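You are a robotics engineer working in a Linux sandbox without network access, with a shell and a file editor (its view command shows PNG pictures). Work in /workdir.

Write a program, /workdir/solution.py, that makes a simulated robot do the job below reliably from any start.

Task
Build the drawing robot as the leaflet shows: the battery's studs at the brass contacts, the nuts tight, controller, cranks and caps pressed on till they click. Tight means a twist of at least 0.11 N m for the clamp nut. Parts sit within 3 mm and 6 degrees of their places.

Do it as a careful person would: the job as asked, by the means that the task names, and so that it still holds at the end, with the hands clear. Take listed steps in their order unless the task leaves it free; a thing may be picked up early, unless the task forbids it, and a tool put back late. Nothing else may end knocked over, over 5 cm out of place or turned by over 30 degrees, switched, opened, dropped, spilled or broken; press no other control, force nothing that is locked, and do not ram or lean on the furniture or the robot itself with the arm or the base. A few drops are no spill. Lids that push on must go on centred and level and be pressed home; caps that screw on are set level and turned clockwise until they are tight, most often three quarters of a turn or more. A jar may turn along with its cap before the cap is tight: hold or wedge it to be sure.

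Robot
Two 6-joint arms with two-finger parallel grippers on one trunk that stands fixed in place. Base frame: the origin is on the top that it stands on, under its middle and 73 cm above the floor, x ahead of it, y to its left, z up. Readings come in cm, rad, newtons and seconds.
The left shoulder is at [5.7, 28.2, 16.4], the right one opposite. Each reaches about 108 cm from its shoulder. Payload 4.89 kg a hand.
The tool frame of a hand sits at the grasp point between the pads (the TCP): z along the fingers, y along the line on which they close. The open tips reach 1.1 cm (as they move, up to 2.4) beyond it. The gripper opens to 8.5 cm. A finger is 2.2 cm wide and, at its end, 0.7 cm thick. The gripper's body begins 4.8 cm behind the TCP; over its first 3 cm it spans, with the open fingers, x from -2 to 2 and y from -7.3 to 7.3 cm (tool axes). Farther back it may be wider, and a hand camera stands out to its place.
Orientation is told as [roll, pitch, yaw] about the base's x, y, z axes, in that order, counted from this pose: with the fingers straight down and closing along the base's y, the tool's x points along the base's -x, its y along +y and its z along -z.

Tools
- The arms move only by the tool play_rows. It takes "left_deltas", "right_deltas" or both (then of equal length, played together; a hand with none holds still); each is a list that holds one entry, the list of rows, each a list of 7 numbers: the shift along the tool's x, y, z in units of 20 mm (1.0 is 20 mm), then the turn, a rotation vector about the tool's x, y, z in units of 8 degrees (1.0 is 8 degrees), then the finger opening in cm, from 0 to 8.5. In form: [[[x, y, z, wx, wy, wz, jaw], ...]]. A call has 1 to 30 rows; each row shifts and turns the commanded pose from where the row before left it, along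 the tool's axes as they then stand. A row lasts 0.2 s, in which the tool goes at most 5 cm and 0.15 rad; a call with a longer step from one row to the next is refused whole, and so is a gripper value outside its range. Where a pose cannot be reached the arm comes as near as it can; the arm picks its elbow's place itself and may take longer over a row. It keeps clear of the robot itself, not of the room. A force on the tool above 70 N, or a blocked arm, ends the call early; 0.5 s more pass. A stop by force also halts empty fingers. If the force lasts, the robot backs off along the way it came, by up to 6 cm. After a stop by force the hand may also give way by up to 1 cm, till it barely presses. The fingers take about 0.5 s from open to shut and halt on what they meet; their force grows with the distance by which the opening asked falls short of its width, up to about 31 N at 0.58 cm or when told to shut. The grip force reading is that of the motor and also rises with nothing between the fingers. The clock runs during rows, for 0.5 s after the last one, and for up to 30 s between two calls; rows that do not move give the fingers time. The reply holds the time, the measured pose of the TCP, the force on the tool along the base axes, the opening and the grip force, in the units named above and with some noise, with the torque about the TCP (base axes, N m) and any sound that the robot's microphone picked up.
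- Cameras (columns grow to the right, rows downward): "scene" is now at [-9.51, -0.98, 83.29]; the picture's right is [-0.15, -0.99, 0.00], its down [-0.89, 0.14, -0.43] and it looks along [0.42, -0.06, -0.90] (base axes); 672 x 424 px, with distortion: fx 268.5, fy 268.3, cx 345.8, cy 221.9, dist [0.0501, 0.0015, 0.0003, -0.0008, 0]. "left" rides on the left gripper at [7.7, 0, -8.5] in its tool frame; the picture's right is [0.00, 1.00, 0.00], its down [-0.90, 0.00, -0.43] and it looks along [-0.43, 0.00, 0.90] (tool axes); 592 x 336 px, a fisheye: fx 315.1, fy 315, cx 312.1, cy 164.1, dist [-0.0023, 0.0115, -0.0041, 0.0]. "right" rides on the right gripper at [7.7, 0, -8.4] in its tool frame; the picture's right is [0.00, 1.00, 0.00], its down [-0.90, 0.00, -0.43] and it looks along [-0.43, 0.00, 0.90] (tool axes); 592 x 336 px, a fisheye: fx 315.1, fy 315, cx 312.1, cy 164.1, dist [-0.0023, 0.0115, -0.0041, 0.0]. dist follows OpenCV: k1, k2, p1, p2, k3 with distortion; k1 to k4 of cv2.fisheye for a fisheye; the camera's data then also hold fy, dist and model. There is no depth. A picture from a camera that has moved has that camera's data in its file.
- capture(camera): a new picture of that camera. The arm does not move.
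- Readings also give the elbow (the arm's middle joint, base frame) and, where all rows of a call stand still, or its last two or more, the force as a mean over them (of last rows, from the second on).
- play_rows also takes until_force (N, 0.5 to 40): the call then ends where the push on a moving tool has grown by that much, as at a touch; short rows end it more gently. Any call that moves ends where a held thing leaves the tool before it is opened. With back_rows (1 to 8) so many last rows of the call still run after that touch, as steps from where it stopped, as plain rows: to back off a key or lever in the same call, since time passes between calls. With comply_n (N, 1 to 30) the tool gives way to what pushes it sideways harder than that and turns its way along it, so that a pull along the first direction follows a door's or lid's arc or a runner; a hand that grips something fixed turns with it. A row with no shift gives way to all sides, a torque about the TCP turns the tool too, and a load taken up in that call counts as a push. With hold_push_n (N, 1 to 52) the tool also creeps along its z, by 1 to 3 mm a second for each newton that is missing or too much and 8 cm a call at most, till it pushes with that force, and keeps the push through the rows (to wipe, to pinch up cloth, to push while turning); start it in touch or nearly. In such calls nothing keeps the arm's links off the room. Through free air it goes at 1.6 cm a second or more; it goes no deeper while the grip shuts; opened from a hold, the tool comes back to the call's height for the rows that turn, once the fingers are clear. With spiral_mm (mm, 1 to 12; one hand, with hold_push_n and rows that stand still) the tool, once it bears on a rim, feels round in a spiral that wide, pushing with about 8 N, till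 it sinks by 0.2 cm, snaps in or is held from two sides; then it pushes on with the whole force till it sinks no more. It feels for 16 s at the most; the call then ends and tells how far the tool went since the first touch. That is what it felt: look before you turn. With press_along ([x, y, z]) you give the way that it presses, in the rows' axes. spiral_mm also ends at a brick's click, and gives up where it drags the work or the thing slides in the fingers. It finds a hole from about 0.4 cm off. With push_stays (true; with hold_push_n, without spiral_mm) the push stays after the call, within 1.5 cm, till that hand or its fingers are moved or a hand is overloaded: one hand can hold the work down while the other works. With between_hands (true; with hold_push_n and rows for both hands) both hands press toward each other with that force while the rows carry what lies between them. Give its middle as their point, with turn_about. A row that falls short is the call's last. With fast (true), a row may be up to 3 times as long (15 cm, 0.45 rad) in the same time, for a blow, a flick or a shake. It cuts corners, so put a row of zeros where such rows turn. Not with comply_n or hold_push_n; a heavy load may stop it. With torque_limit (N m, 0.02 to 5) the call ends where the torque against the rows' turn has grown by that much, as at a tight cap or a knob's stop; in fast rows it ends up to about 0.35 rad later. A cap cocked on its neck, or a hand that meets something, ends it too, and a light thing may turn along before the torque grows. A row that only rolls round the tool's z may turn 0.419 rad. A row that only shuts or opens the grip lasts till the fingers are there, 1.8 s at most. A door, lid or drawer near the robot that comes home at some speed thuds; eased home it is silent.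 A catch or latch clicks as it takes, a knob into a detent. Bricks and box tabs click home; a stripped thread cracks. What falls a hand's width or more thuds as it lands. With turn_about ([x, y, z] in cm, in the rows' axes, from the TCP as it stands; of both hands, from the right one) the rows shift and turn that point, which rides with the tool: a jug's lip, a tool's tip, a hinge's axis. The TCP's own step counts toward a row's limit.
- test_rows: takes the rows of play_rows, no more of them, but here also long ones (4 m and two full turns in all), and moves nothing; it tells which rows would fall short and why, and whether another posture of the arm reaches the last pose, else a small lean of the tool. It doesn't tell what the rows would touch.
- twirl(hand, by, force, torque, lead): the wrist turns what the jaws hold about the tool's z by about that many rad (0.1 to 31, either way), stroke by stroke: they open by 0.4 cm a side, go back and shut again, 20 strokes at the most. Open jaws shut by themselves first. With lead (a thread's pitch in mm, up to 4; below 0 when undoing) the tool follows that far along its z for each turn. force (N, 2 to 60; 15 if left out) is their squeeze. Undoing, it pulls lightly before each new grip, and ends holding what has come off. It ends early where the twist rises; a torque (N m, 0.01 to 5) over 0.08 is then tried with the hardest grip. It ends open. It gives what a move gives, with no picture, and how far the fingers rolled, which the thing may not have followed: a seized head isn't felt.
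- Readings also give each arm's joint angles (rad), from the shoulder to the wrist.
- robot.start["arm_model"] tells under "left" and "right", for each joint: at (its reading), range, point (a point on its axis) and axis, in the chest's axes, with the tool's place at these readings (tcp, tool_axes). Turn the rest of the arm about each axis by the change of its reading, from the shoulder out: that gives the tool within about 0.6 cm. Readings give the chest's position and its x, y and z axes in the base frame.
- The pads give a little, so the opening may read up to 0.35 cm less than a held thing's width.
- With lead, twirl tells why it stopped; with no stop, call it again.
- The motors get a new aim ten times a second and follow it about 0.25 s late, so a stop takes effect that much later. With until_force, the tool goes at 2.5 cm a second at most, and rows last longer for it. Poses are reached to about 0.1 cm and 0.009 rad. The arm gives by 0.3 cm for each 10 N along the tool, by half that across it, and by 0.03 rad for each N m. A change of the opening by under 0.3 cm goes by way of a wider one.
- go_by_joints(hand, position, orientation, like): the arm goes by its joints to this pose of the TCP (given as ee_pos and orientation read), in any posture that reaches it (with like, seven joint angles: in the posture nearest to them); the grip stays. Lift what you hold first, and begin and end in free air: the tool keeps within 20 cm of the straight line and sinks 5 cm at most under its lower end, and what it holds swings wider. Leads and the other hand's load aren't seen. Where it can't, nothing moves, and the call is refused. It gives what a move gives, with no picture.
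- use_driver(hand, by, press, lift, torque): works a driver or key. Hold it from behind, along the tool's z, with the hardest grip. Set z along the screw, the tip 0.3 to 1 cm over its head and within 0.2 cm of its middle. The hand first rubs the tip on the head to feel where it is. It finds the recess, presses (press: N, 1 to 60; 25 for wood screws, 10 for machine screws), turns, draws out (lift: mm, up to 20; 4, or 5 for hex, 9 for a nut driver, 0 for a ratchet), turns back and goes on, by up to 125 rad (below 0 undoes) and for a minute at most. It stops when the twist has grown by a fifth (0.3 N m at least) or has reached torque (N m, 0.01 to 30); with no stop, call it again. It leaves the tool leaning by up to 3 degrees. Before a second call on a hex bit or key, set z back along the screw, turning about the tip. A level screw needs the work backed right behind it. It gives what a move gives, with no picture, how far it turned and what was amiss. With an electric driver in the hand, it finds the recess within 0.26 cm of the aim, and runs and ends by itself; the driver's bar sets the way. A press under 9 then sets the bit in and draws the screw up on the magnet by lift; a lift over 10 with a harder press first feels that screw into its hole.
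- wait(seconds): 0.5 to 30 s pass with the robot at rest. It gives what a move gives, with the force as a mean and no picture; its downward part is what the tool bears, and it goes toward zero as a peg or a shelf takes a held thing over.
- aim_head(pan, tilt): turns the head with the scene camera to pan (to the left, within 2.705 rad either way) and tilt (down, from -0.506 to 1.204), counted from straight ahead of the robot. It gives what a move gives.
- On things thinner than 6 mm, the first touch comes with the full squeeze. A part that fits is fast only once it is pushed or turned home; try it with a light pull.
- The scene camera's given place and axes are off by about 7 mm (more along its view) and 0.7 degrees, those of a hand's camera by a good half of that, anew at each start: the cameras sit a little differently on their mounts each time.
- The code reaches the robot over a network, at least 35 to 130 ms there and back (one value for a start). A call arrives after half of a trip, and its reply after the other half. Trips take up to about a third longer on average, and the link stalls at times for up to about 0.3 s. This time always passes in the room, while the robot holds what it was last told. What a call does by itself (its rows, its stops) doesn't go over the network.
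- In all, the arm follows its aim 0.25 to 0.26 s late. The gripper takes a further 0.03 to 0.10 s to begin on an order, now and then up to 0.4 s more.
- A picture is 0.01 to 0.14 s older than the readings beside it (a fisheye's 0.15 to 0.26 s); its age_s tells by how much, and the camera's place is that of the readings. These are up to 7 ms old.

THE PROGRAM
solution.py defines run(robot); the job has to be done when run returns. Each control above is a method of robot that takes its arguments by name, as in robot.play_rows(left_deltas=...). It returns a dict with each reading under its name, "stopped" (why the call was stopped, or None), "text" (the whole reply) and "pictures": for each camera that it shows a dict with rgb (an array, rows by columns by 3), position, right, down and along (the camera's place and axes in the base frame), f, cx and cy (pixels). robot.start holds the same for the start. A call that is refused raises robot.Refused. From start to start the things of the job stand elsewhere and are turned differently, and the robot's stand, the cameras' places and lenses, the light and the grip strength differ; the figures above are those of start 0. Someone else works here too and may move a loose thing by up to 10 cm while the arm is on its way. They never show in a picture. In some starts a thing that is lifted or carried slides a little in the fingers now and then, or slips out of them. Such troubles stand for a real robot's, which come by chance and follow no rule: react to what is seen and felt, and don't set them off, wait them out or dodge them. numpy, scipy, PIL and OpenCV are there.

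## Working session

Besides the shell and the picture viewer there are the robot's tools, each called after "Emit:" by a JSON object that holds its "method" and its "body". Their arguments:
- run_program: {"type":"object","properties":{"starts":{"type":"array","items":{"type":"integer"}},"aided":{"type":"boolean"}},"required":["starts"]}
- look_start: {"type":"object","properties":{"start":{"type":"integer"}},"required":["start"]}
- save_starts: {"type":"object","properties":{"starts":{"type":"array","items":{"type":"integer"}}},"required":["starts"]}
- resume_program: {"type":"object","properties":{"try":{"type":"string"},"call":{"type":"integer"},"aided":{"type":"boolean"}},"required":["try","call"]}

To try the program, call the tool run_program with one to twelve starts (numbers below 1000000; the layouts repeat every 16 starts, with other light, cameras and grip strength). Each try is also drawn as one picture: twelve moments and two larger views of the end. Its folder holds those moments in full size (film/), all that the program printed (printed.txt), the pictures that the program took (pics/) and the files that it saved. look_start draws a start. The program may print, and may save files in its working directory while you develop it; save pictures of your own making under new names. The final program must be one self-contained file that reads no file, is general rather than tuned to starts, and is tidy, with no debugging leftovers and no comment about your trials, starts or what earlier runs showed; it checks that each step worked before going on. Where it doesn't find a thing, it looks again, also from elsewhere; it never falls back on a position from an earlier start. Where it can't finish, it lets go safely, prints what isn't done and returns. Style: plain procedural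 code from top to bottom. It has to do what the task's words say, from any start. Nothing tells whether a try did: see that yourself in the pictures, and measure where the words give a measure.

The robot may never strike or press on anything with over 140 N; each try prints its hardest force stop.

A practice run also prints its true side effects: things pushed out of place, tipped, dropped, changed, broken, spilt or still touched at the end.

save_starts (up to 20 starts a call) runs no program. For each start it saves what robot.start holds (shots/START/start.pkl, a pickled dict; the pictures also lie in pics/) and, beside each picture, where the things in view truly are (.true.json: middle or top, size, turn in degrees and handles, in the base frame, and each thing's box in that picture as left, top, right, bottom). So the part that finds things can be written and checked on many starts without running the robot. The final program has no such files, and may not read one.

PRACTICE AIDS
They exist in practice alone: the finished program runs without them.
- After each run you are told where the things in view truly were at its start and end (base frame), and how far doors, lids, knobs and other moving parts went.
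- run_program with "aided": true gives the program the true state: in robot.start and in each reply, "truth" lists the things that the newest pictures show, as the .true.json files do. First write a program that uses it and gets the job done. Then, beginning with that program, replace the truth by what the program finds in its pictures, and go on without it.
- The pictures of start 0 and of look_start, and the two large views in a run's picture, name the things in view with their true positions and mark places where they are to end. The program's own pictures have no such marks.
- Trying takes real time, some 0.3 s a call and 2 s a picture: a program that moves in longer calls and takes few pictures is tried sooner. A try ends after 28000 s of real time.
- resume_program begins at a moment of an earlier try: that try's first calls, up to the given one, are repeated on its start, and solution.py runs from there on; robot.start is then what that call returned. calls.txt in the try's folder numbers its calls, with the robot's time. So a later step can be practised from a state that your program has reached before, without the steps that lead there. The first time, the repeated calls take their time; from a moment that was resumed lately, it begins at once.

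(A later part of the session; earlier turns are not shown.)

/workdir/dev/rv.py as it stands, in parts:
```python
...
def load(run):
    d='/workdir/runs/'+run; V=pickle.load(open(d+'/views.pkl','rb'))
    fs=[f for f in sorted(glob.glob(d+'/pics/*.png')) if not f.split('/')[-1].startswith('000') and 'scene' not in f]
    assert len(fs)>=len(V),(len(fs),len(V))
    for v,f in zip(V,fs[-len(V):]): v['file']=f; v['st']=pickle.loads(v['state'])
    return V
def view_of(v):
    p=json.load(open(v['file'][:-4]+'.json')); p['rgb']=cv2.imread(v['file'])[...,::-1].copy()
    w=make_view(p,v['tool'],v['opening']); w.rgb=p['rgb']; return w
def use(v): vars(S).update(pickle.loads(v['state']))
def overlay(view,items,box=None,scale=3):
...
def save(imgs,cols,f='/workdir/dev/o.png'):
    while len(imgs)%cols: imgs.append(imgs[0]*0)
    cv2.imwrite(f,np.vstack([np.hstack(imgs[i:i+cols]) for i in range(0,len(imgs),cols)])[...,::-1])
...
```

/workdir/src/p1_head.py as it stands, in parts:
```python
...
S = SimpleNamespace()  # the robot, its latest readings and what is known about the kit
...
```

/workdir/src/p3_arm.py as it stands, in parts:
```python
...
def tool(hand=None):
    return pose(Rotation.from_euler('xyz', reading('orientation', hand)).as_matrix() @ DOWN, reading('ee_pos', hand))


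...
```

Emit:
{"method": "run_program", "body": {"starts": [200,201,202,203,204,205,206,207,209,211]}}

```text
start 200: the program ran to its end; ended at 889 s after 491 calls; force stops 0; side effects: none; picture: runs/021_start200/film.png
truly, at the start (base frame, cm): blue servo middle [14.8, -7.1, 3.3], turned 45.0 degrees; blue link middle [4.9, -22.6, 1.4], turned -45.0 degrees; orange servo middle [38.2, 16.3, 3.3], turned 45.0 degrees; orange link middle [53.7, 26.2, 1.4], turned -45.0 degrees; servo bar middle [23.0, -31.5, 1.4], turned 45.0 degrees; elbow spacer middle [53.7, 16.3, 1.4], turned 45.0 degrees; drawing tile middle [52.3, 3.5, 1.5], turned 45.0 degrees; pen carriage middle [58.0, 10.6, 3.9], turned 45.0 degrees; plotter pen middle [62.9, 15.6, 5.6], turned 45.0 degrees; block battery middle [17.0, -26.9, 1.8], turned 135.0 degrees; plotter controller middle [27.2, -20.2, 1.7], turned 45.0 degrees; clamp nut middle [6.7, -13.1, 1.6], turned 45.0 degrees; clamp nut middle [44.2, 24.4, 1.6], turned 45.0 degrees; blue crank middle [19.6, -14.4, 2.3], turned 45.0 degrees; orange crank middle [45.5, 11.5, 2.8], turned 45.0 degrees; blue elbow cap middle [10.3, -18.7, 1.6], turned 45.0 degrees
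truly, at the end (base frame, cm): blue servo middle [26.5, 0.4, 4.2], turned 45.0 degrees; blue link middle [31.4, -5.5, 7.3], turned 0.0 degrees; orange servo middle [30.8, 4.7, 4.2], turned 45.0 degrees; orange link middle [36.9, 0.0, 8.3], turned -89.0 degrees; servo bar middle [27.8, 3.4, 5.9], turned 45.0 degrees; elbow spacer middle [36.7, 5.9, 7.2], turned 60.0 degrees; drawing tile middle [36.8, -5.7, 2.4], turned 45.0 degrees; pen carriage middle [37.0, -5.5, 6.0], turned 1.0 degrees; plotter pen middle [37.0, -5.5, 7.7], turned 62.0 degrees; block battery middle [41.2, -0.7, 2.7], turned 45.0 degrees; plotter controller middle [31.9, -10.1, 2.6], turned 44.0 degrees; clamp nut middle [32.1, 7.7, 7.1], turned -20.0 degrees; clamp nut middle [23.5, -0.9, 7.1], turned 32.0 degrees; blue crank middle [26.3, -2.7, 7.2], turned 46.0 degrees; orange crank middle [34.0, 5.0, 7.7], turned 45.0 degrees; blue elbow cap middle [25.4, -5.5, 8.5], turned 75.0 degrees

start 201: the program ran to its end; ended at 1047 s after 583 calls; force stops 0; side effects: none; picture: runs/021_start201/film.png
truly, at the start (base frame, cm): blue servo middle [21.9, 0.0, 3.3], turned 45.0 degrees; blue link middle [12.0, -15.5, 1.4], turned -45.0 degrees; orange servo middle [45.3, 23.3, 3.3], turned 45.0 degrees; orange link middle [60.8, 33.3, 1.4], turned -45.0 degrees; servo bar middle [30.1, -24.4, 1.4], turned 45.0 degrees; elbow spacer middle [60.8, 23.3, 1.4], turned 45.0 degrees; drawing tile middle [59.4, 10.6, 1.5], turned 45.0 degrees; pen carriage middle [65.1, 17.7, 3.9], turned 45.0 degrees; plotter pen middle [70.0, 22.6, 5.6], turned 45.0 degrees; block battery middle [24.0, -19.8, 1.8], turned 135.0 degrees; plotter controller middle [34.3, -13.1, 1.7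], turned 45.0 degrees; clamp nut middle [13.8, -6.0, 1.6], turned 45.0 degrees; clamp nut middle [51.3, 31.5, 1.6], turned 45.0 degrees; blue crank middle [26.6, -7.3, 2.3], turned 45.0 degrees; orange crank middle [52.6, 18.6, 2.8], turned 45.0 degrees; blue elbow cap middle [17.3, -11.7, 1.6], turned 45.0 degrees
truly, at the end (base frame, cm): blue servo middle [33.5, 7.4, 4.2], turned 45.0 degrees; blue link middle [38.2, 1.5, 7.3], turned 0.0 degrees; orange servo middle [37.8, 11.7, 4.2], turned 45.0 degrees; orange link middle [43.7, 7.0, 8.3], turned -90.0 degrees; servo bar middle [34.8, 10.4, 5.9], turned -135.0 degrees; elbow spacer middle [43.7, 13.0, 7.2], turned 60.0 degrees; drawing tile middle [43.8, 1.4, 2.4], turned 45.0 degrees; pen carriage middle [43.7, 1.5, 6.0], turned 60.0 degrees; plotter pen middle [43.7, 1.4, 7.7], turned 105.0 degrees; block battery middle [48.2, 6.3, 2.7], turned 45.0 degrees; plotter controller middle [38.9, -3.0, 2.6], turned 45.0 degrees; clamp nut middle [39.1, 14.7, 7.1], turned -16.0 degrees; clamp nut middle [30.5, 6.1, 7.1], turned 31.0 degrees; blue crank middle [33.2, 4.3, 7.2], turned 45.0 degrees; orange crank middle [40.9, 12.0, 7.7], turned 45.0 degrees; blue elbow cap middle [32.2, 1.5, 8.5], turned 60.0 degrees
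solution.py:1292: RuntimeWarning: invalid value encountered in arccos
  note('set down', name, 'lean %.0f' % np.degrees(np.arccos(-M[2, 2])), 'tilt %.0f' % np.degrees(np.arccos(min(1, held_pose()[2, 2]))), 'z', tool()[2, 3] - M[2, 3], in_kit(held_pose()))  #D

start 202: the program ran to its end; ended at 838 s after 466 calls; force stops 0; side effects: none; picture: runs/021_start202/film.png
truly, at the start (base frame, cm): blue servo middle [14.8, -7.1, 3.3], turned 45.0 degrees; blue link middle [4.9, -22.6, 1.4], turned -45.0 degrees; orange servo middle [38.2, 16.3, 3.3], turned 45.0 degrees; orange link middle [53.7, 26.2, 1.4], turned -45.0 degrees; servo bar middle [23.0, -31.5, 1.4], turned 45.0 degrees; elbow spacer middle [53.7, 16.3, 1.4], turned 45.0 degrees; drawing tile middle [52.3, 3.5, 1.5], turned 45.0 degrees; pen carriage middle [58.0, 10.6, 3.9], turned 45.0 degrees; plotter pen middle [62.9, 15.6, 5.6], turned 45.0 degrees; block battery middle [17.0, -26.9, 1.8], turned 135.0 degrees; plotter controller middle [27.2, -20.2, 1.7], turned 45.0 degrees; clamp nut middle [6.7, -13.1, 1.6], turned 45.0 degrees; clamp nut middle [44.2, 24.4, 1.6], turned 45.0 degrees; blue crank middle [19.6, -14.4, 2.3], turned 45.0 degrees; orange crank middle [45.5, 11.5, 2.8], turned 45.0 degrees; blue elbow cap middle [10.3, -18.7, 1.6], turned 45.0 degrees
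truly, at the end (base frame, cm): blue servo middle [26.4, 0.4, 4.2], turned 45.0 degrees; blue link middle [31.2, -5.6, 7.3], turned -1.0 degrees; orange servo middle [30.6, 4.7, 4.2], turned 45.0 degrees; orange link middle [36.7, -0.1, 8.3], turned -89.0 degrees; servo bar middle [27.7, 3.3, 5.9], turned -135.0 degrees; elbow spacer middle [36.6, 5.8, 7.2], turned 60.0 degrees; drawing tile middle [36.7, -5.7, 2.4], turned 45.0 degrees; pen carriage middle [36.8, -5.7, 6.0], turned 0.0 degrees; plotter pen middle [36.8, -5.7, 7.7], turned 106.0 degrees; block battery middle [41.1, -0.8, 2.7], turned 45.0 degrees; plotter controller middle [31.8, -10.1, 2.6], turned 45.0 degrees; clamp nut middle [32.0, 7.7, 7.1], turned 30.0 degrees; clamp nut middle [23.4, -1.0, 7.1], turned 30.0 degrees; blue crank middle [26.2, -2.7, 7.2], turned 45.0 degrees; orange crank middle [33.8, 4.9, 7.7], turned 45.0 degrees; blue elbow cap middle [25.3, -5.5, 8.5], turned 34.0 degrees

start 203: the program ran to its end; ended at 919 s after 518 calls; force stops 0; side effects: none; picture: runs/021_start203/film.png
truly, at the start (base frame, cm): blue servo middle [21.9, 0.0, 3.3], turned 45.0 degrees; blue link middle [12.0, -15.5, 1.4], turned -45.0 degrees; orange servo middle [45.3, 23.3, 3.3], turned 45.0 degrees; orange link middle [60.8, 33.3, 1.4], turned -45.0 degrees; servo bar middle [30.1, -24.4, 1.4], turned 45.0 degrees; elbow spacer middle [60.8, 23.3, 1.4], turned 45.0 degrees; drawing tile middle [59.4, 10.6, 1.5], turned 45.0 degrees; pen carriage middle [65.1, 17.7, 3.9], turned 45.0 degrees; plotter pen middle [70.0, 22.6, 5.6], turned 45.0 degrees; block battery middle [24.0, -19.8, 1.8], turned 135.0 degrees; plotter controller middle [34.3, -13.1,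 1.7], turned 45.0 degrees; clamp nut middle [13.8, -6.0, 1.6], turned 45.0 degrees; clamp nut middle [51.3, 31.5, 1.6], turned 45.0 degrees; blue crank middle [26.6, -7.3, 2.3], turned 45.0 degrees; orange crank middle [52.6, 18.6, 2.8], turned 45.0 degrees; blue elbow cap middle [17.3, -11.7, 1.6], turned 45.0 degrees
truly, at the end (base frame, cm): blue servo middle [33.5, 7.4, 4.2], turned 45.0 degrees; blue link middle [38.2, 1.5, 7.3], turned 0.0 degrees; orange servo middle [37.8, 11.7, 4.2], turned 45.0 degrees; orange link middle [43.8, 7.0, 8.3], turned -90.0 degrees; servo bar middle [34.8, 10.5, 5.9], turned 45.0 degrees; elbow spacer middle [43.7, 13.0, 7.2], turned 76.0 degrees; drawing tile middle [43.8, 1.4, 2.4], turned 135.0 degrees; pen carriage middle [43.8, 1.4, 6.0], turned 91.0 degrees; plotter pen middle [43.8, 1.4, 7.7], turned 105.0 degrees; block battery middle [48.2, 6.3, 2.7], turned 45.0 degrees; plotter controller middle [38.9, -3.0, 2.6], turned 45.0 degrees; clamp nut middle [30.5, 6.1, 7.1], turned 29.0 degrees; clamp nut middle [39.1, 14.7, 7.1], turned 32.0 degrees; blue crank middle [33.2, 4.3, 7.2], turned 44.0 degrees; orange crank middle [41.0, 12.0, 7.7], turned 45.0 degrees; blue elbow cap middle [32.2, 1.5, 8.5], turned 30.0 degrees

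start 204: the program ran to its end; ended at 998 s after 555 calls; force stops 0; side effects: none; picture: runs/021_start204/film.png
truly, at the start (base frame, cm): blue servo middle [14.8, -7.1, 3.3], turned 45.0 degrees; blue link middle [4.9, -22.6, 1.4], turned -45.0 degrees; orange servo middle [38.2, 16.3, 3.3], turned 45.0 degrees; orange link middle [53.7, 26.2, 1.4], turned -45.0 degrees; servo bar middle [23.0, -31.5, 1.4], turned 45.0 degrees; elbow spacer middle [53.7, 16.3, 1.4], turned 45.0 degrees; drawing tile middle [52.3, 3.5, 1.5], turned 45.0 degrees; pen carriage middle [58.0, 10.6, 3.9], turned 45.0 degrees; plotter pen middle [62.9, 15.6, 5.6], turned 45.0 degrees; block battery middle [17.0, -26.9, 1.8], turned 135.0 degrees; plotter controller middle [27.2, -20.2, 1.7], turned 45.0 degrees; clamp nut middle [6.7, -13.1, 1.6], turned 45.0 degrees; clamp nut middle [44.2, 24.4, 1.6], turned 45.0 degrees; blue crank middle [19.6, -14.4, 2.3], turned 45.0 degrees; orange crank middle [45.5, 11.5, 2.8], turned 45.0 degrees; blue elbow cap middle [10.3, -18.7, 1.6], turned 45.0 degrees
truly, at the end (base frame, cm): blue servo middle [26.5, 0.3, 4.2], turned 45.0 degrees; blue link middle [31.2, -5.7, 7.3], turned -2.0 degrees; orange servo middle [30.7, 4.7, 4.2], turned 44.0 degrees; orange link middle [36.8, -0.2, 8.3], turned -89.0 degrees; servo bar middle [27.7, 3.2, 5.9], turned 45.0 degrees; elbow spacer middle [36.7, 5.8, 7.2], turned 59.0 degrees; drawing tile middle [36.8, -5.7, 2.4], turned 45.0 degrees; pen carriage middle [36.8, -5.8, 6.0], turned -1.0 degrees; plotter pen middle [36.8, -5.9, 7.7], turned 13.0 degrees; block battery middle [41.1, -0.8, 2.7], turned 45.0 degrees; plotter controller middle [31.8, -10.1,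 2.6], turned 45.0 degrees; clamp nut middle [32.1, 7.7, 7.1], turned -19.0 degrees; clamp nut middle [23.4, -1.0, 7.1], turned 33.0 degrees; blue crank middle [26.2, -2.8, 7.2], turned 45.0 degrees; orange crank middle [33.9, 4.9, 7.7], turned 44.0 degrees; blue elbow cap middle [23.8, -2.7, 2.6], turned 64.0 degrees
Stopped: the blue cap lies where the hand cannot grip it. Not fitted: blue cap.

start 205: the program ran to its end; ended at 909 s after 504 calls; force stops 0; side effects: none; picture: runs/021_start205/film.png
truly, at the start (base frame, cm): blue servo middle [21.9, 0.0, 3.3], turned 45.0 degrees; blue link middle [12.0, -15.5, 1.4], turned -45.0 degrees; orange servo middle [45.3, 23.3, 3.3], turned 45.0 degrees; orange link middle [60.8, 33.3, 1.4], turned -45.0 degrees; servo bar middle [30.1, -24.4, 1.4], turned 45.0 degrees; elbow spacer middle [60.8, 23.3, 1.4], turned 45.0 degrees; drawing tile middle [59.4, 10.6, 1.5], turned 45.0 degrees; pen carriage middle [65.1, 17.7, 3.9], turned 45.0 degrees; plotter pen middle [70.0, 22.6, 5.6], turned 45.0 degrees; block battery middle [24.0, -19.8, 1.8], turned 135.0 degrees; plotter controller middle [34.3, -13.1, 1.7], turned 45.0 degrees; clamp nut middle [13.8, -6.0, 1.6], turned 45.0 degrees; clamp nut middle [51.3, 31.5, 1.6], turned 45.0 degrees; blue crank middle [26.6, -7.3, 2.3], turned 45.0 degrees; orange crank middle [52.6, 18.6, 2.8], turned 45.0 degrees; blue elbow cap middle [17.3, -11.7, 1.6], turned 45.0 degrees
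truly, at the end (base frame, cm): blue servo middle [33.5, 7.4, 4.2], turned 45.0 degrees; blue link middle [38.3, 1.4, 7.3], turned -1.0 degrees; orange servo middle [37.8, 11.7, 4.2], turned 45.0 degrees; orange link middle [43.8, 7.0, 8.3], turned -89.0 degrees; servo bar middle [34.8, 10.4, 5.9], turned 45.0 degrees; elbow spacer middle [43.7, 13.0, 7.2], turned 46.0 degrees; drawing tile middle [43.8, 1.4, 2.4], turned 45.0 degrees; pen carriage middle [43.9, 1.4, 6.0], turned -1.0 degrees; plotter pen middle [43.9, 1.4, 7.7], turned 105.0 degrees; block battery middle [48.2, 6.3, 2.7], turned 45.0 degrees; plotter controller middle [38.9, -3.0, 2.6], turned 45.0 degrees; clamp nut middle [39.1, 14.7, 7.1], turned 27.0 degrees; clamp nut middle [30.5, 6.1, 7.1], turned 28.0 degrees; blue crank middle [33.3, 4.3, 7.2], turned 45.0 degrees; orange crank middle [40.9, 12.0, 7.7], turned 45.0 degrees; blue elbow cap middle [32.3, 1.5, 8.5], turned 30.0 degrees

start 206: the program ran to its end; ended at 920 s after 503 calls; force stops 0; side effects: none; picture: runs/021_start206/film.png
truly, at the start (base frame, cm): blue servo middle [14.8, -7.1, 3.3], turned 45.0 degrees; blue link middle [4.9, -22.6, 1.4], turned -45.0 degrees; orange servo middle [38.2, 16.3, 3.3], turned 45.0 degrees; orange link middle [53.7, 26.2, 1.4], turned -45.0 degrees; servo bar middle [23.0, -31.5, 1.4], turned 45.0 degrees; elbow spacer middle [53.7, 16.3, 1.4], turned 45.0 degrees; drawing tile middle [52.3, 3.5, 1.5], turned 45.0 degrees; pen carriage middle [58.0, 10.6, 3.9], turned 45.0 degrees; plotter pen middle [62.9, 15.6, 5.6], turned 45.0 degrees; block battery middle [17.0, -26.9, 1.8], turned 135.0 degrees; plotter controller middle [27.2, -20.2, 1.7], turned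 45.0 degrees; clamp nut middle [6.7, -13.1, 1.6], turned 45.0 degrees; clamp nut middle [44.2, 24.4, 1.6], turned 45.0 degrees; blue crank middle [19.6, -14.4, 2.3], turned 45.0 degrees; orange crank middle [45.5, 11.5, 2.8], turned 45.0 degrees; blue elbow cap middle [10.3, -18.7, 1.6], turned 45.0 degrees
truly, at the end (base frame, cm): blue servo middle [26.4, 0.4, 4.2], turned 46.0 degrees; blue link middle [31.2, -5.6, 7.3], turned 0.0 degrees; orange servo middle [30.7, 4.7, 4.2], turned 45.0 degrees; orange link middle [36.7, 0.0, 8.3], turned -90.0 degrees; servo bar middle [27.8, 3.3, 5.9], turned 45.0 degrees; elbow spacer middle [36.6, 5.9, 7.2], turned 40.0 degrees; drawing tile middle [36.8, -5.7, 2.4], turned 45.0 degrees; pen carriage middle [36.7, -5.5, 6.0], turned 89.0 degrees; plotter pen middle [36.7, -5.5, 7.7], turned -13.0 degrees; block battery middle [41.2, -0.7, 2.7], turned 45.0 degrees; plotter controller middle [31.8, -10.1, 2.6], turned 44.0 degrees; clamp nut middle [23.4, -1.0, 7.1], turned -2.0 degrees; clamp nut middle [32.1, 7.7, 7.1], turned 31.0 degrees; blue crank middle [26.2, -2.8, 7.2], turned 46.0 degrees; orange crank middle [33.9, 5.0, 7.7], turned 45.0 degrees; blue elbow cap middle [25.3, -5.6, 8.4], turned 74.0 degrees

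start 207: the program ran to its end; ended at 788 s after 445 calls; force stops 0; side effects: none; picture: runs/021_start207/film.png
truly, at the start (base frame, cm): blue servo middle [14.8, -7.1, 3.3], turned 45.0 degrees; blue link middle [4.9, -22.6, 1.4], turned -45.0 degrees; orange servo middle [38.2, 16.3, 3.3], turned 45.0 degrees; orange link middle [53.7, 26.2, 1.4], turned -45.0 degrees; servo bar middle [23.0, -31.5, 1.4], turned 45.0 degrees; elbow spacer middle [53.7, 16.3, 1.4], turned 45.0 degrees; drawing tile middle [52.3, 3.5, 1.5], turned 45.0 degrees; pen carriage middle [58.0, 10.6, 3.9], turned 45.0 degrees; plotter pen middle [62.9, 15.6, 5.6], turned 45.0 degrees; block battery middle [17.0, -26.9, 1.8], turned 135.0 degrees; plotter controller middle [27.2, -20.2, 1.7], turned 45.0 degrees; clamp nut middle [6.7, -13.1, 1.6], turned 45.0 degrees; clamp nut middle [44.2, 24.4, 1.6], turned 45.0 degrees; blue crank middle [19.6, -14.4, 2.3], turned 45.0 degrees; orange crank middle [45.5, 11.5, 2.8], turned 45.0 degrees; blue elbow cap middle [10.3, -18.7, 1.6], turned 45.0 degrees
truly, at the end (base frame, cm): blue servo middle [26.4, 0.4, 4.2], turned 45.0 degrees; blue link middle [31.2, -5.6, 7.3], turned -1.0 degrees; orange servo middle [30.7, 4.7, 4.2], turned 45.0 degrees; orange link middle [36.7, -0.1, 8.3], turned -90.0 degrees; servo bar middle [27.6, 3.3, 5.9], turned 46.0 degrees; elbow spacer middle [36.6, 5.8, 7.2], turned 75.0 degrees; drawing tile middle [36.7, -5.7, 2.4], turned 45.0 degrees; pen carriage middle [36.7, -5.7, 6.0], turned 45.0 degrees; plotter pen middle [36.7, -5.7, 7.7], turned 90.0 degrees; block battery middle [41.1, -0.8, 2.7], turned 45.0 degrees; plotter controller middle [31.8, -10.1,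 2.6], turned 45.0 degrees; clamp nut middle [32.0, 7.6, 7.1], turned -10.0 degrees; clamp nut middle [23.4, -1.0, 7.1], turned 30.0 degrees; blue crank middle [26.2, -2.7, 7.2], turned 45.0 degrees; orange crank middle [33.9, 4.9, 7.7], turned 45.0 degrees; blue elbow cap middle [25.2, -5.5, 8.5], turned 15.0 degrees

start 209: the program ran to its end; ended at 925 s after 526 calls; force stops 0; side effects: none; picture: runs/021_start209/film.png
truly, at the start (base frame, cm): blue servo middle [42.4, -20.5, 3.3], turned 135.0 degrees; blue link middle [58.0, -30.4, 1.4], turned 45.0 degrees; orange servo middle [19.1, 2.8, 3.3], turned 135.0 degrees; orange link middle [9.2, 18.4, 1.4], turned 45.0 degrees; servo bar middle [66.8, -12.4, 1.4], turned 135.0 degrees; elbow spacer middle [19.1, 18.4, 1.4], turned 135.0 degrees; drawing tile middle [31.8, 17.0, 1.5], turned 135.0 degrees; pen carriage middle [24.7, 22.6, 3.9], turned 135.0 degrees; plotter pen middle [19.8, 27.6, 5.6], turned 135.0 degrees; block battery middle [62.2, -18.4, 1.8], turned -135.0 degrees; plotter controller middle [55.5, -8.1, 1.7], turned 135.0 degrees; clamp nut middle [48.4, -28.6, 1.6], turned 135.0 degrees; clamp nut middle [11.0, 8.8, 1.6], turned 135.0 degrees; blue crank middle [49.8, -15.8, 2.3], turned 135.0 degrees; orange crank middle [23.8, 10.2, 2.8], turned 135.0 degrees; blue elbow cap middle [54.1, -25.1, 1.6], turned 135.0 degrees
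truly, at the end (base frame, cm): blue servo middle [34.9, -8.9, 4.2], turned 136.0 degrees; blue link middle [40.9, -4.0, 7.3], turned 89.0 degrees; orange servo middle [30.7, -4.6, 4.2], turned 135.0 degrees; orange link middle [35.4, 1.4, 8.3], turned 1.0 degrees; servo bar middle [31.9, -7.7, 5.9], turned 135.0 degrees; elbow spacer middle [29.5, 1.3, 7.2], turned 102.0 degrees; drawing tile middle [41.1, 1.4, 2.4], turned -45.0 degrees; pen carriage middle [41.0, 1.5, 6.0], turned 90.0 degrees; plotter pen middle [40.9, 1.6, 7.7], turned 169.0 degrees; block battery middle [36.1, 5.8, 2.7], turned 135.0 degrees; plotter controller middle [45.4, -3.5, 2.6], turned 135.0 degrees; clamp nut middle [27.7, -3.3, 7.1], turned 90.0 degrees; clamp nut middle [36.3, -11.9, 7.1], turned 122.0 degrees; blue crank middle [38.0, -9.1, 7.2], turned 136.0 degrees; orange crank middle [30.4, -1.4, 7.7], turned 135.0 degrees; blue elbow cap middle [40.8, -10.0, 8.5], turned 106.0 degrees

start 211: the program ran to its end; ended at 881 s after 494 calls; force stops 0; side effects: none; picture: runs/021_start211/film.png
truly, at the start (base frame, cm): blue servo middle [21.9, 0.0, 3.3], turned 45.0 degrees; blue link middle [12.0, -15.5, 1.4], turned -45.0 degrees; orange servo middle [45.3, 23.3, 3.3], turned 45.0 degrees; orange link middle [60.8, 33.3, 1.4], turned -45.0 degrees; servo bar middle [30.1, -24.4, 1.4], turned 45.0 degrees; elbow spacer middle [60.8, 23.3, 1.4], turned 45.0 degrees; drawing tile middle [59.4, 10.6, 1.5], turned 45.0 degrees; pen carriage middle [65.1, 17.7, 3.9], turned 45.0 degrees; plotter pen middle [70.0, 22.6, 5.6], turned 45.0 degrees; block battery middle [24.0, -19.8, 1.8], turned 135.0 degrees; plotter controller middle [34.3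, -13.1, 1.7], turned 45.0 degrees; clamp nut middle [13.8, -6.0, 1.6], turned 45.0 degrees; clamp nut middle [51.3, 31.5, 1.6], turned 45.0 degrees; blue crank middle [26.6, -7.3, 2.3], turned 45.0 degrees; orange crank middle [52.6, 18.6, 2.8], turned 45.0 degrees; blue elbow cap middle [17.3, -11.7, 1.6], turned 45.0 degrees
truly, at the end (base frame, cm): blue servo middle [33.5, 7.4, 4.2], turned 45.0 degrees; blue link middle [38.3, 1.5, 7.3], turned 0.0 degrees; orange servo middle [37.8, 11.7, 4.2], turned 45.0 degrees; orange link middle [43.8, 7.0, 8.3], turned -90.0 degrees; servo bar middle [34.8, 10.4, 5.9], turned 45.0 degrees; elbow spacer middle [43.7, 12.9, 7.2], turned 75.0 degrees; drawing tile middle [43.8, 1.3, 2.4], turned 135.0 degrees; pen carriage middle [43.8, 1.5, 6.0], turned 0.0 degrees; plotter pen middle [43.9, 1.5, 7.7], turned 107.0 degrees; block battery middle [48.2, 6.3, 2.7], turned 45.0 degrees; plotter controller middle [38.9, -3.0, 2.6], turned 45.0 degrees; clamp nut middle [39.1, 14.7, 7.1], turned 7.0 degrees; clamp nut middle [30.5, 6.1, 7.1], turned 35.0 degrees; blue crank middle [33.2, 4.3, 7.2], turned 44.0 degrees; orange crank middle [41.0, 12.0, 7.7], turned 45.0 degrees; blue elbow cap middle [32.3, 1.6, 8.5], turned 76.0 degrees
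```

```bash
cd /workdir/dev; for r in ../runs/021_*; do echo "== $r"; grep '!!!!\|search\|rescue\|set down\|left the tool\|studs' $r/log.txt | cut -c1-170; done
```

```text
== ../runs/021_start200
61 77s studs [0.0, -0.28]
209 412s !!!! slid
== ../runs/021_start201
53 68s studs [0.0, -0.24]
129 158s !!!! LOST blue servo 0.01 [-2.83  6.03  6.53  0.05]
141 173s search blue servo 3 0.923 [-7.89  7.18  0.1   0.09] [(0.92, 0), (0.92, 0), (0.92, 0), (0.89, 0)] 
143 181s rescue blue servo lean 0 roll -0 cam 0.0 w 5.28 6.88
150 195s set down blue servo lean nan tilt 0 z 0.113 [-16.45   8.6   -0.77   0.06]
400 777s    TEXT play_rows stopped in row 9 (right hand): the held thing left the tool; the commanded pose is now the measured one
400 780s !!!! LOST orange link 0.0 [ 24.26   6.27   6.21 -89.97]
409 792s search orange link 2 0.843 [ 31.6    9.41   0.18 -88.44] [(0.84, 90), (0.84, 90), (0.84, 90), (0.83, 89)] 
411 801s rescue orange link lean 15 roll -0 cam 0.259 w 0.82 2.42
419 818s set down orange link lean 57 tilt 33 z 0.066 [ 18.77   2.12  -0.31 -63.2 ]
433 839s search orange link 3 0.887 [ 19.54   2.61   0.01 -63.34] [(0.89, 88), (0.88, 90), (0.88, 90), (0.87, 91)] 
435 846s rescue orange link lean 15 roll 2 cam 0.259 w 0.82 2.42
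442 861s set down orange link lean 57 tilt 33 z 0.033 [ 19.3    2.21  -0.4  -69.32]
456 882s search orange link 3 0.882 [ 19.87   2.54   0.05 -68.04] [(0.88, 89), (0.88, 89), (0.87, 90), (0.87, 90)] 
458 888s rescue orange link lean 15 roll 0 cam 0.259 w 0.82 2.42
466 904s set down orange link lean 57 tilt 33 z 0.011 [ 19.73   2.43  -0.39 -74.19]
480 925s search orange link 3 0.922 [ 19.62   2.2   -0.85 -73.91] [(0.92, 0), (0.92, 0), (0.9, 2), (0.9, 1)] 
== ../runs/021_start202
68 77s studs [0.43, -0.01]
443 811s !!!! slid
448 816s !!!! slid
== ../runs/021_start203
52 72s studs [0.0, -0.26]
314 685s !!!! not gripped 0.83
328 702s search blue link 3 0.89 [-35.75   4.57  -0.88 -89.55] [(0.89, 0), (0.85, 0), (0.66, 0), (0.62, 0)] 
364 752s set down orange link lean 9 tilt 0 z 0.016 [ 16.45   2.96  -0.87 -90.12]
== ../runs/021_start204
56 71s studs [0.0, -0.28]
432 844s !!!! slid
515 936s !!!! not home
519 945s set down blue cap lean 8 tilt 0 z -0.386 [ 16.47  -2.69  -1.27 -90.2 ]
527 954s !!!! slid
542 975s !!!! not home
554 993s search blue cap 3 0.811 [  -6.97    5.27    0.81 -173.79] [(0.81, 90), (0.76, 0), (0.75, 0), (0.73, 90)] 
== ../runs/021_start205
52 69s studs [0.0, -0.27]
390 772s set down orange link lean 9 tilt 0 z -0.017 [ 16.46   2.95  -0.91 -89.78]
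== ../runs/021_start206
77 90s studs [0.0, -0.28]
329 699s search spacer 3 0.765 [27.49 -2.06 -0.89 33.7 ] [(0.77, 0), (0.77, 0), (0.73, 1), (0.73, 0)] 
433 832s !!!! slid
483 895s !!!! slid
== ../runs/021_start207
59 71s studs [0.0, -0.28]
== ../runs/021_start209
53 72s studs [0.0, -0.26]
176 243s !!!! not gripped 0.087
188 258s search first nut 3 1.016 [18.38 11.37 -0.9   0.42] [(1.02, 0), (1.01, 0), (0.97, 4), (0.97, 4)] 
414 793s !!!! slid
== ../runs/021_start211
51 65s studs [0.0, -0.24]
305 657s    TEXT play_rows stopped in row 11 (right hand): the held thing left the tool; the commanded pose is now the measured one
305 660s !!!! LOST carriage 0.0 [ 11.91  -7.37   6.23 -31.22]
317 677s search carriage 3 0.933 [22.29 -8.48 -0.83 48.45] [(0.93, 0), (0.93, 0), (0.89, 0), (0.89, 0)] 
382 756s set down orange link lean 9 tilt 0 z 0.095 [ 16.6    2.93  -0.79 -90.01]
424 797s !!!! slid
476 863s !!!! slid
```

```bash
cd /workdir/dev && grep -n 'CHECKPOINT blue cap' ../runs/021_start204/log.txt; tail -42 ../runs/021_start204/log.txt | cut -c1-220; grep FINAL ../runs/019_start11/log.txt; python3 - <<'E'
import pickle
V=pickle.load(open('/workdir/runs/019_start11/views.pkl','rb'))
print(V[-1]['truth'][:3])
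E
```

```text
216:426 835s == CHECKPOINT blue cap
223:434 848s == CHECKPOINT blue cap over
252:529 959s == CHECKPOINT blue cap over
450 865s   hop [-0.1   0.09  0.  ] True [-0.02  0.09  0.19] [-0.2, 0.6, 0.1] [0.04, 0.01, 0.0]
453 868s   hop [ 0.01 -0.13  0.  ] True [-0.   -0.15  0.19] [-0.2, 0.2, -0.1] [0.0, 0.0, -0.02]
457 873s   hop [0.08 0.1  0.  ] True [-0.    0.16  0.17] [-0.2, -0.1, 0.6] [-0.03, -0.03, 0.0]
461 878s   hop [-0.13 -0.02  0.  ] True [-0.14  0.    0.17] [0.2, 0.3, 0.6] [-0.01, -0.03, -0.01]
469 886s   hop [ 0.11 -0.07  0.  ] True [ 0.14 -0.02  0.19] [0.0, 0.8, 1.5] [-0.03, 0.0, 0.01]
472 889s   hop [0.26 0.   0.  ] True [ 0.3  -0.01  0.2 ] [-0.2, 0.9, 0.3] [0.02, -0.02, 0.02]
475 893s   hop [-0.19  0.18  0.  ] True [-0.18  0.25  0.17] [0.0, -0.3, 1.4] [0.0, -0.02, -0.01]
479 897s   hop [ 0.02 -0.26  0.  ] True [ 0.01 -0.42  0.19] [0.6, 0.1, 1.2] [-0.02, 0.0, 0.01]
482 901s   hop [0.16 0.21 0.  ] True [0.16 0.18 0.19] [0.7, 0.0, 0.9] [0.0, 0.0, 0.01]
486 906s   hop [-0.26 -0.05  0.  ] True [-0.22 -0.02  0.17] [0.1, -0.3, 0.5] [-0.01, 0.02, 0.0]
491 911s   hop [ 0.22 -0.14  0.  ] True [ 0.14 -0.2   0.18] [0.0, 0.3, 0.6] [0.01, 0.03, 0.04]
499 919s   hop [-0.07  0.25  0.  ] True [-0.1   0.32  0.18] [0.3, 0.8, 0.9] [0.01, 0.08, 0.01]
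504 924s   hop [-0.12 -0.23  0.  ] True [-0.14 -0.24  0.18] [-0.4, -0.8, 0.7] [-0.01, -0.02, 0.01]
508 928s   hop [0.24 0.09 0.  ] True [0.22 0.14 0.19] [0.4, 0.6, 0.5] [0.01, 0.01, 0.01]
514 935s   hop [-0.24  0.1   0.  ] True [-0.18  0.18  0.16] [0.5, -0.4, 1.8] [0.0, -0.01, -0.02]
515 936s !!!! not home
519 945s set down blue cap lean 8 tilt 0 z -0.386 [ 16.47  -2.69  -1.27 -90.2 ]
523 949s grasp blue cap True lean 0 dir 90
524 949s measured 0.968 [ 16.41  -2.26  -0.88 -90.2 ] 
526 954s closed 1.6 22.1 [-0.7, 0.5, 0.5]
527 954s grip 0.24 [-0.05  0.01 -0.1 ] 
527 954s   free 1.00 [-0.47 -0.03  0.3 ] [-0.    0.02 -0.  ] 
527 954s !!!! slid
529 959s == CHECKPOINT blue cap over
530 959s grip 0.93 [-0.01 -0.01 -0.02] 
535 965s   hop [0. 0. 0.] False [ 0.01 -0.02  0.1 ] [-0.5, -0.9, 0.0] [-0.01, 0.01, -0.04]
536 966s    pushed off [0.02 0.04 0.18] F [0.0, -0.3, 3.6] T [-0.04, -0.01, 0.02] jaw 1.6
540 974s    thumb 12 [ 0.04 -0.08 -1.06] [0.3, -0.5, 0.1]
541 974s    thumb 20 [ 0.05 -0.06 -0.96] [-0.2, 0.5, -0.1]
542 975s !!!! not home
554 993s search blue cap 3 0.811 [  -6.97    5.27    0.81 -173.79] [(0.81, 90), (0.76, 0), (0.75, 0), (0.73, 90)] 
Traceback (most recent call last):
  File "solution.py", line 1581, in run
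    mount_part(name)
    ~~~~~~~~~~^^^^^^
  File "solution.py", line 1550, in mount_part
    if pick(name) if standing else pick_anyhow(name):
                                   ~~~~~~~~~~~^^^^^^
  File "solution.py", line 1244, in pick_anyhow
    raise RuntimeError(f'the {name} lies where the hand cannot grip it')
RuntimeError: the blue cap lies where the hand cannot grip it
555 998s END ['tile', 'battery', 'controller', 'orange servo', 'blue servo', 'bar', 'first nut', 'second nut', 'orange crank', 'blue crank', 'spacer', 'carriage', 'blue link', 'orange link', 'pen', 'orange cap']
466 898s FINAL blue servo [-3.06  6.15  2.42] 0 tilt 0
466 898s FINAL blue link [-3.98 -1.41  5.52] -46 tilt 0
466 898s FINAL orange servo [2.88 6.15 2.42] -1 tilt 0
466 898s FINAL orange link [ 3.65 -1.56  6.52] -134 tilt 0
466 898s FINAL servo bar [-0.16  7.35  4.12] 0 tilt 0
466 898s FINAL elbow spacer [7.83 2.75 5.52] -87 tilt 0
466 898s FINAL drawing tile [-0.1  -5.45  0.62] 0 tilt 0
466 898s FINAL pen carriage [-0.17 -5.52  4.22] -44 tilt 0
466 898s FINAL plotter pen [33.35 -8.94  3.82] 0 tilt 0
466 898s FINAL block battery [ 6.48 -5.1   0.92] 0 tilt 0
466 898s FINAL plotter controller [-6.67 -5.09  0.82] -1 tilt 0
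466 898s FINAL clamp nut [5.99 7.27 5.32] -13 tilt 0
466 898s FINAL clamp nut [-6.17  7.28  5.32] -44 tilt 0
466 898s FINAL blue crank [-5.39  4.1   5.42] -1 tilt 0
466 898s FINAL orange crank [5.28 4.02 5.92] -1 tilt 0
466 898s FINAL blue elbow cap [-28.09   4.05  -0.18] 0 tilt 0
[{'name': 'blue servo', 'centre': [33.5, 7.5, 4.2], 'size': [2.0, 5.3, 4.8], 'yaw': 45.0, 'tilt': 0, 'foot_top_z': [1.8, 6.7]}, {'name': 'blue link', 'centre': [38.2, 1.5, 7.3], 'size': [13.8, 2.7, 1.0], 'yaw': -1.0, 'tilt': 0, 'foot_top_z': [6.8, 7.8]}, {'name': 'orange servo', 'centre': [37.7, 11.7, 4.2], 'size': [2.0, 5.3, 4.8], 'yaw': 44.0, 'tilt': 0, 'foot_top_z': [1.8, 6.7]}]
```

```bash
cd /workdir/dev && for r in ../runs/021_*; do echo "== $r"; awk '/CHECKPOINT orange cap$/{p=1} p' $r/log.txt | grep 'grip \|free\|closed\|measured\|thumb\|pushed\|snap' | head -24 | cut -c1-110 | sed 's/TEXT play_rows stopped.*|//' | awk '{$2="";print}' | paste -sd'|' | cut -c1-900; done
```

```text
== ../runs/021_start200
443  measured 0.844 [27.97 4.01 -0.88 0. ]|446  closed 1.61 30.7 [-0.5, -1.1, 0.7]|447  grip 1.00 [-0.05 0.01 -0.08]|450  grip 0.00 [0. 0. 0.]|450  free 0.00 [0. 0. 0.] [0. 0. 0.]|452  grip 1.00 [ 0.01 -0.03 0.01]|455  TEXT play_rows heard: snap|455  pushed off [-0.08 0.08 -0.07] F [-0.4, -0.2, 2.4] T [-0.09, 0.02, -0.01] jaw 1.61|465  placed orange cap 3 0.91 [ 8.26 2.78 7. -135. ] gap 0.16 free 0.95 dz 0.06 tilt 1.7|468  measured 0.797 [-28.02 4. -0.88 0. ]|471  closed 1.58 30.8 [-0.8, 0.7, -0.3]|472  grip 1.00 [-0.05 -0.01 -0.06]|475  grip 1.00 [0.01 0.01 0.01]|480  TEXT play_rows heard: snap|480  pushed off [ 0.03 -0.08 0.02] F [-2.5, -2.3, 2.7] T [-0.04, 0.13, -0.02] jaw 1.58|490  placed blue cap 3 0.90 [ -8. 2.65 6. -120.02] gap 0.08 free 0.88 dz 0.08 tilt 1.0
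== ../runs/021_start201
532  measured 0.875 [27.98 3.94 -0.88 -0. ]|535  closed 1.59 25.7 [-0.4, -0.4, 0.4]|536  grip 1.00 [-0.04 -0.05 -0.06]|539  grip 1.00 [ 0.01 -0. 0.01]|545  TEXT play_rows heard: snap|545  pushed off [ 0.02 0.18 -0.19] F [0.8, 0.5, 8.3] T [-0.01, 0.0, -0.04] jaw 1.59|555  placed orange cap 3 0.92 [ 8.12 2.77 7. -75.23] gap 0.15 free 0.90 dz 0.05 tilt 1.5|558  measured 0.828 [-27.99 4.05 -0.88 -0. ]|561  closed 1.62 25.7 [0.3, 0.3, 0.0]|562  grip 1.00 [-0.04 -0.04 -0.06]|565  grip 0.00 [ 0. 0. -0.]|565  free 0.00 [ 0. 0. -0.] [-0. 0. 0.]|567  grip 1.00 [ 0.01 -0. 0.01]|572  TEXT play_rows heard: snap|572  pushed off [-0.06 -0.08 -0.01] F [0.4, -1.8, 1.4] T [0.03, -0.02, -0.02] jaw 1.62|582  placed blue cap 3 0.98 [ -8.15 2.75 6. -45.03] gap 0.11 free 0.93 dz 0.06 tilt 1.0
== ../runs/021_start202
412  measured 0.859 [28.02 4.04 -0.88 0. ]|414  closed 1.61 32.5 [0.3, 0.6, 0.7]|415  grip 1.00 [-0.03 -0.01 -0.06]|418  grip 1.00 [ 0.01 -0.01 0.01]|426  TEXT play_rows heard: snap|426  pushed off [ 0.1 0.09 -0.02] F [0.8, 1.0, 2.3] T [0.0, 0.02, -0.02] jaw 1.61|436  placed orange cap 3 0.91 [ 8.06 2.77 7. -30. ] gap 0.11 free 0.95 dz 0.02 tilt 1.3|439  measured 0.937 [-28.1 4.03 -0.88 0. ]|442  closed 1.56 31.9 [0.6, 1.2, 0.1]|443  grip 0.64 [-0.05 -0. -0.1 ]|443  free 1.00 [-0.46 -0.02 0.34] [-0. 0.04 0. ]|446  grip 0.00 [ 0. -0. -0.]|446  free 0.00 [ 0. -0. -0.] [0. 0. 0.]|448  grip 0.57 [ 0.01 -0. 0.01]|448  free 1.00 [ 0.35 0. -0.32] [-0. 0.02 0. ]|455  TEXT play_rows heard: snap|455  pushed off [-0.07 -0.11 -0.24] F [0.3, 0.5, 1.7] T [-0.02, 0.03, 0.03] jaw 1.57|465  placed blue cap 3 0.93 [ -7.97 2.63 6. -29.86] gap 0.14 free 0.91 dz 0.17 tilt 0.2
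== ../runs/021_start203
444  measured 0.877 [28. 4.1 -0.88 0. ]|446  closed 1.58 45.1 [-0.2, -0.3, 0.6]|447  grip 1.00 [-0.06 -0.01 -0.1 ]|450  grip 0.85 [ 0. -0.01 0. ]|458  pushed off [-0.01 0.13 -0.09] F [-0.1, -0.2, 7.1] T [0.02, -0.03, 0.01] jaw 1.58|462  TEXT play_rows heard: snap|462  thumb 12 [ 0.12 0.11 -0.06] [0.1, 0.6, 3.7]|471  placed orange cap 3 0.80 [ 8.08 2.67 7. -119.76] gap 0.06 free 0.85 dz -0.06 tilt 2.1|474  measured 0.859 [-28.02 3.88 -0.88 0. ]|477  closed 1.62 45.4 [-0.5, -0.2, -0.2]|478  grip 1.00 [-0.03 -0.02 -0.05]|481  grip 1.00 [-0.01 -0.01 -0.02]|507  TEXT play_rows heard: snap|507  pushed off [ 0.06 -0.22 -0.02] F [0.1, -0.2, 1.6] T [0.06, -0.05, 0.0] jaw 1.62|517  placed blue cap 3 0.93 [ -8.23 2.73 6. -104.92] gap 0.21 free 0.94 dz -0.01 tilt 1.7
== ../runs/021_start204
407  measured 0.908 [28.02 3.96 -0.88 0. ]|409  closed 1.63 22.2 [-0.8, -1.0, -0.4]|410  grip 1.00 [-0.07 -0.03 -0.12]|413  grip 1.00 [-0.02 -0.02 -0.04]|416  TEXT play_rows heard: snap|416  pushed off [ 0.12 -0.01 -0. ] F [1.0, 1.0, 2.8] T [0.01, 0.0, 0.04] jaw 1.63|426  placed orange cap 3 0.92 [ 7.96 2.56 7. -44.8 ] gap 0.07 free 0.93 dz 0.13 tilt 1.4|429  measured 0.846 [-28.02 4.04 -0.88 0. ]|431  closed 1.62 21.8 [0.1, -0.2, -0.3]|432  grip 0.58 [-0.06 -0.01 -0.1 ]|432  free 1.00 [-0.39 -0.01 0.3 ] [-0. 0.02 0. ]|435  grip 0.62 [ 0. -0.01 0. ]|435  free 0.87 [ 0.05 -0.04 -0.04] [-0. -0.03 0. ]|524  measured 0.968 [ 16.41 -2.26 -0.88 -90.2 ]|526  closed 1.6 22.1 [-0.7, 0.5, 0.5]|527  grip 0.24 [-0.05 0.01 -0.1 ]|527  free 1.00 [-0.47 -0.03 0.3 ] [-0. 0.02 -0. ]|530  grip 0.93 [-0.01 -0.01 -0.02]|536  pushed off [0.02 0.04 0.18] F [0.0, -0.3, 3.6] T [-0.04, -0.01, 0.02] jaw 1.6|540  
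== ../runs/021_start205
444  measured 0.922 [28. 3.97 -0.88 0. ]|446  closed 1.61 22.6 [-1.4, 0.4, -0.9]|447  grip 1.00 [-0.04 -0.01 -0.06]|450  grip 0.93 [-0. -0.02 0. ]|454  TEXT play_rows heard: snap|454  pushed off [ 0.04 0.14 -0.03] F [0.8, 0.3, 2.7] T [-0.01, 0.03, 0.0] jaw 1.61|464  placed orange cap 3 0.86 [ 8.12 2.74 7. -90.43] gap 0.14 free 0.87 dz 0.02 tilt 0.7|467  measured 0.892 [-28. 4.02 -0.88 0. ]|469  closed 1.59 22.8 [-0.4, 0.3, -0.3]|470  grip 0.92 [-0.05 -0.01 -0.08]|473  grip 0.00 [ 0. 0. -0.]|473  free 0.00 [ 0. 0. -0.] [ 0. 0. -0.]|475  grip 0.95 [ 0. -0.01 0. ]|493  TEXT play_rows heard: snap|493  pushed off [ 0.04 -0.17 -0.09] F [0.5, 0.4, 2.3] T [0.05, -0.04, -0.01] jaw 1.59|503  placed blue cap 3 0.82 [ -8.06 2.67 6. -74.96] gap 0.12 free 0.86 dz 0.04 tilt 1.3
== ../runs/021_start206
452  measured 0.0 [27.46 -2.05 -0.88 0. ]|455  measured 0.891 [28. 3.95 -0.88 0. ]|457  closed 1.62 31.3 [0.3, 0.4, 1.0]|458  grip 1.00 [-0.02 0. -0.03]|461  grip 0.93 [ 0.02 -0.02 0.04]|467  TEXT play_rows heard: snap|467  pushed off [-0.02 0.09 0.01] F [1.3, 0.1, 2.5] T [-0.02, -0.01, 0.03] jaw 1.62|477  placed orange cap 3 0.87 [ 8.1 2.73 7. -90.06] gap 0.10 free 0.91 dz -0.08 tilt 2.1|480  measured 0.815 [-28.01 4.03 -0.88 0. ]|482  closed 1.57 32.0 [0.5, -0.2, 0.9]|483  grip 0.00 [0. 0. 0.]|483  free 1.00 [ 0.06 -0.05 0.03] [-0. 0.1 0. ]|486  grip 1.00 [-0.01 0. -0.03]|489  pushed off [ 0.04 -0.05 0.03] F [-0.8, 0.8, 0.0] T [-0.01, 0.0, 0.01] jaw 1.57|493  TEXT play_rows heard: snap|493  thumb 12 [-0.05 -0.04 -0.1 ] [-0.1, -0.7, 3.6]|502  placed blue cap 3 0.86 [ -8.14 2.67 6. -120.45] gap 0.18 free 0.83 dz 0.01 tilt 1.1
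== ../runs/021_start207
397  measured 0.892 [27.96 3.94 -0.88 0. ]|399  closed 1.57 30.0 [0.1, 0.1, -0.1]|400  grip 1.00 [ 0. -0.01 -0.01]|403  grip 1.00 [ 0.02 -0.01 0.03]|409  TEXT play_rows heard: snap|409  pushed off [ 0.22 0.1 -0.25] F [3.4, 1.5, 8.6] T [0.03, -0.07, 0.02] jaw 1.57|419  placed orange cap 3 0.94 [ 8.12 2.76 7. -44.86] gap 0.07 free 0.94 dz -0.01 tilt 1.3|422  measured 0.862 [-28.03 3.97 -0.88 0. ]|425  closed 1.63 29.9 [-1.1, -0.2, 1.3]|426  grip 0.93 [ 0. -0. 0.01]|429  grip 1.00 [-0.01 -0. -0.01]|434  TEXT play_rows heard: snap|434  pushed off [ 0.02 -0.08 0.1 ] F [1.1, -1.0, 0.4] T [0.0, -0.04, -0.01] jaw 1.63|444  placed blue cap 3 1.00 [ -8.09 2.74 6. -135.09] gap 0.03 free 0.97 dz 0.10 tilt 0.7
== ../runs/021_start209
435  measured 0.906 [28. 4.06 -0.88 -0. ]|438  closed 1.58 45.2 [0.8, -0.7, 0.3]|439  grip 1.00 [-0.05 0.01 -0.1 ]|442  grip 0.92 [ 0.01 -0. 0.03]|486  TEXT play_rows heard: snap|486  pushed off [0.03 0.19 0.05] F [0.5, -0.9, 1.8] T [-0.06, -0.01, 0.0] jaw 1.58|496  placed orange cap 3 0.83 [ 8.21 2.74 7. -89.99] gap 0.28 free 0.85 dz -0.07 tilt 2.4|499  measured 0.862 [-28.01 3.96 -0.88 -0. ]|502  closed 1.61 44.9 [-0.5, -0.4, -0.2]|503  grip 1.00 [-0.05 0.01 -0.09]|506  grip 0.92 [ 0.01 -0.01 0.02]|512  pushed off [ 0.03 -0.04 -0.2 ] F [1.3, -1.8, 8.6] T [-0.01, -0.01, -0.01] jaw 1.61|516  TEXT play_rows heard: snap|516  thumb 12 [ 0.02 -0.04 -0.07] [0.6, -0.4, 3.8]|525  placed blue cap 3 0.99 [ -7.92 2.61 6. -89.82] gap 0.11 free 0.99 dz 0.13 tilt 0.2
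== ../runs/021_start211
443  measured 0.859 [28. 4.11 -0.88 -0. ]|446  closed 1.58 32.1 [-0.2, 0.3, 0.1]|447  grip 1.00 [-0.07 -0.03 -0.1 ]|450  grip 1.00 [-0.01 0.01 -0.03]|456  TEXT play_rows heard: snap|456  pushed off [ 0.05 0.06 -0.04] F [1.5, 0.4, 1.7] T [-0.01, -0.05, 0.0] jaw 1.55|466  placed orange cap 3 0.93 [ 8.13 2.76 7. -59.47] gap 0.13 free 0.92 dz 0.07 tilt 1.4|469  measured 0.875 [-28.01 3.81 -0.88 -0. ]|472  closed 1.59 31.9 [1.1, 0.1, 0.4]|473  grip 1.00 [-0.05 -0.03 -0.08]|476  grip 0.00 [0. 0. 0.]|476  free 1.00 [ 0.01 -0.04 0.01] [-0. -0.01 -0. ]|483  TEXT play_rows heard: snap|483  pushed off [-0.07 -0.08 -0.06] F [0.3, 0.1, 1.7] T [-0.06, -0.06, -0.01] jaw 1.59|493  placed blue cap 3 0.72 [ -8.02 2.69 6. -14.95] gap 0.05 free 0.86 dz 0.06 tilt 0.9
```

```bash
cd /workdir/dev && cat > t63.py <<'E'
from rv import *
imgs=[]
for run,calls in (('021_start204',(432,435,527,530)),('021_start202',(443,448)),('021_start206',(433,483)),('021_start211',(424,476)),('021_start209',(414,))):
    V={v['call']:v for v in load(run)}
    for c in calls:
        v=V[min(V,key=lambda k:abs(k-c))]; use(v); w=view_of(v)
        im=overlay(w,[(S.held,w.tool@S.grip)],(300,300),4); cv2.putText(im,'%s %d'%(run[-3:],c),(5,15),0,0.5,(255,255,0)); imgs.append(im)
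save(imgs,4)
E
python3 t63.py
```

```text
(no output)
```

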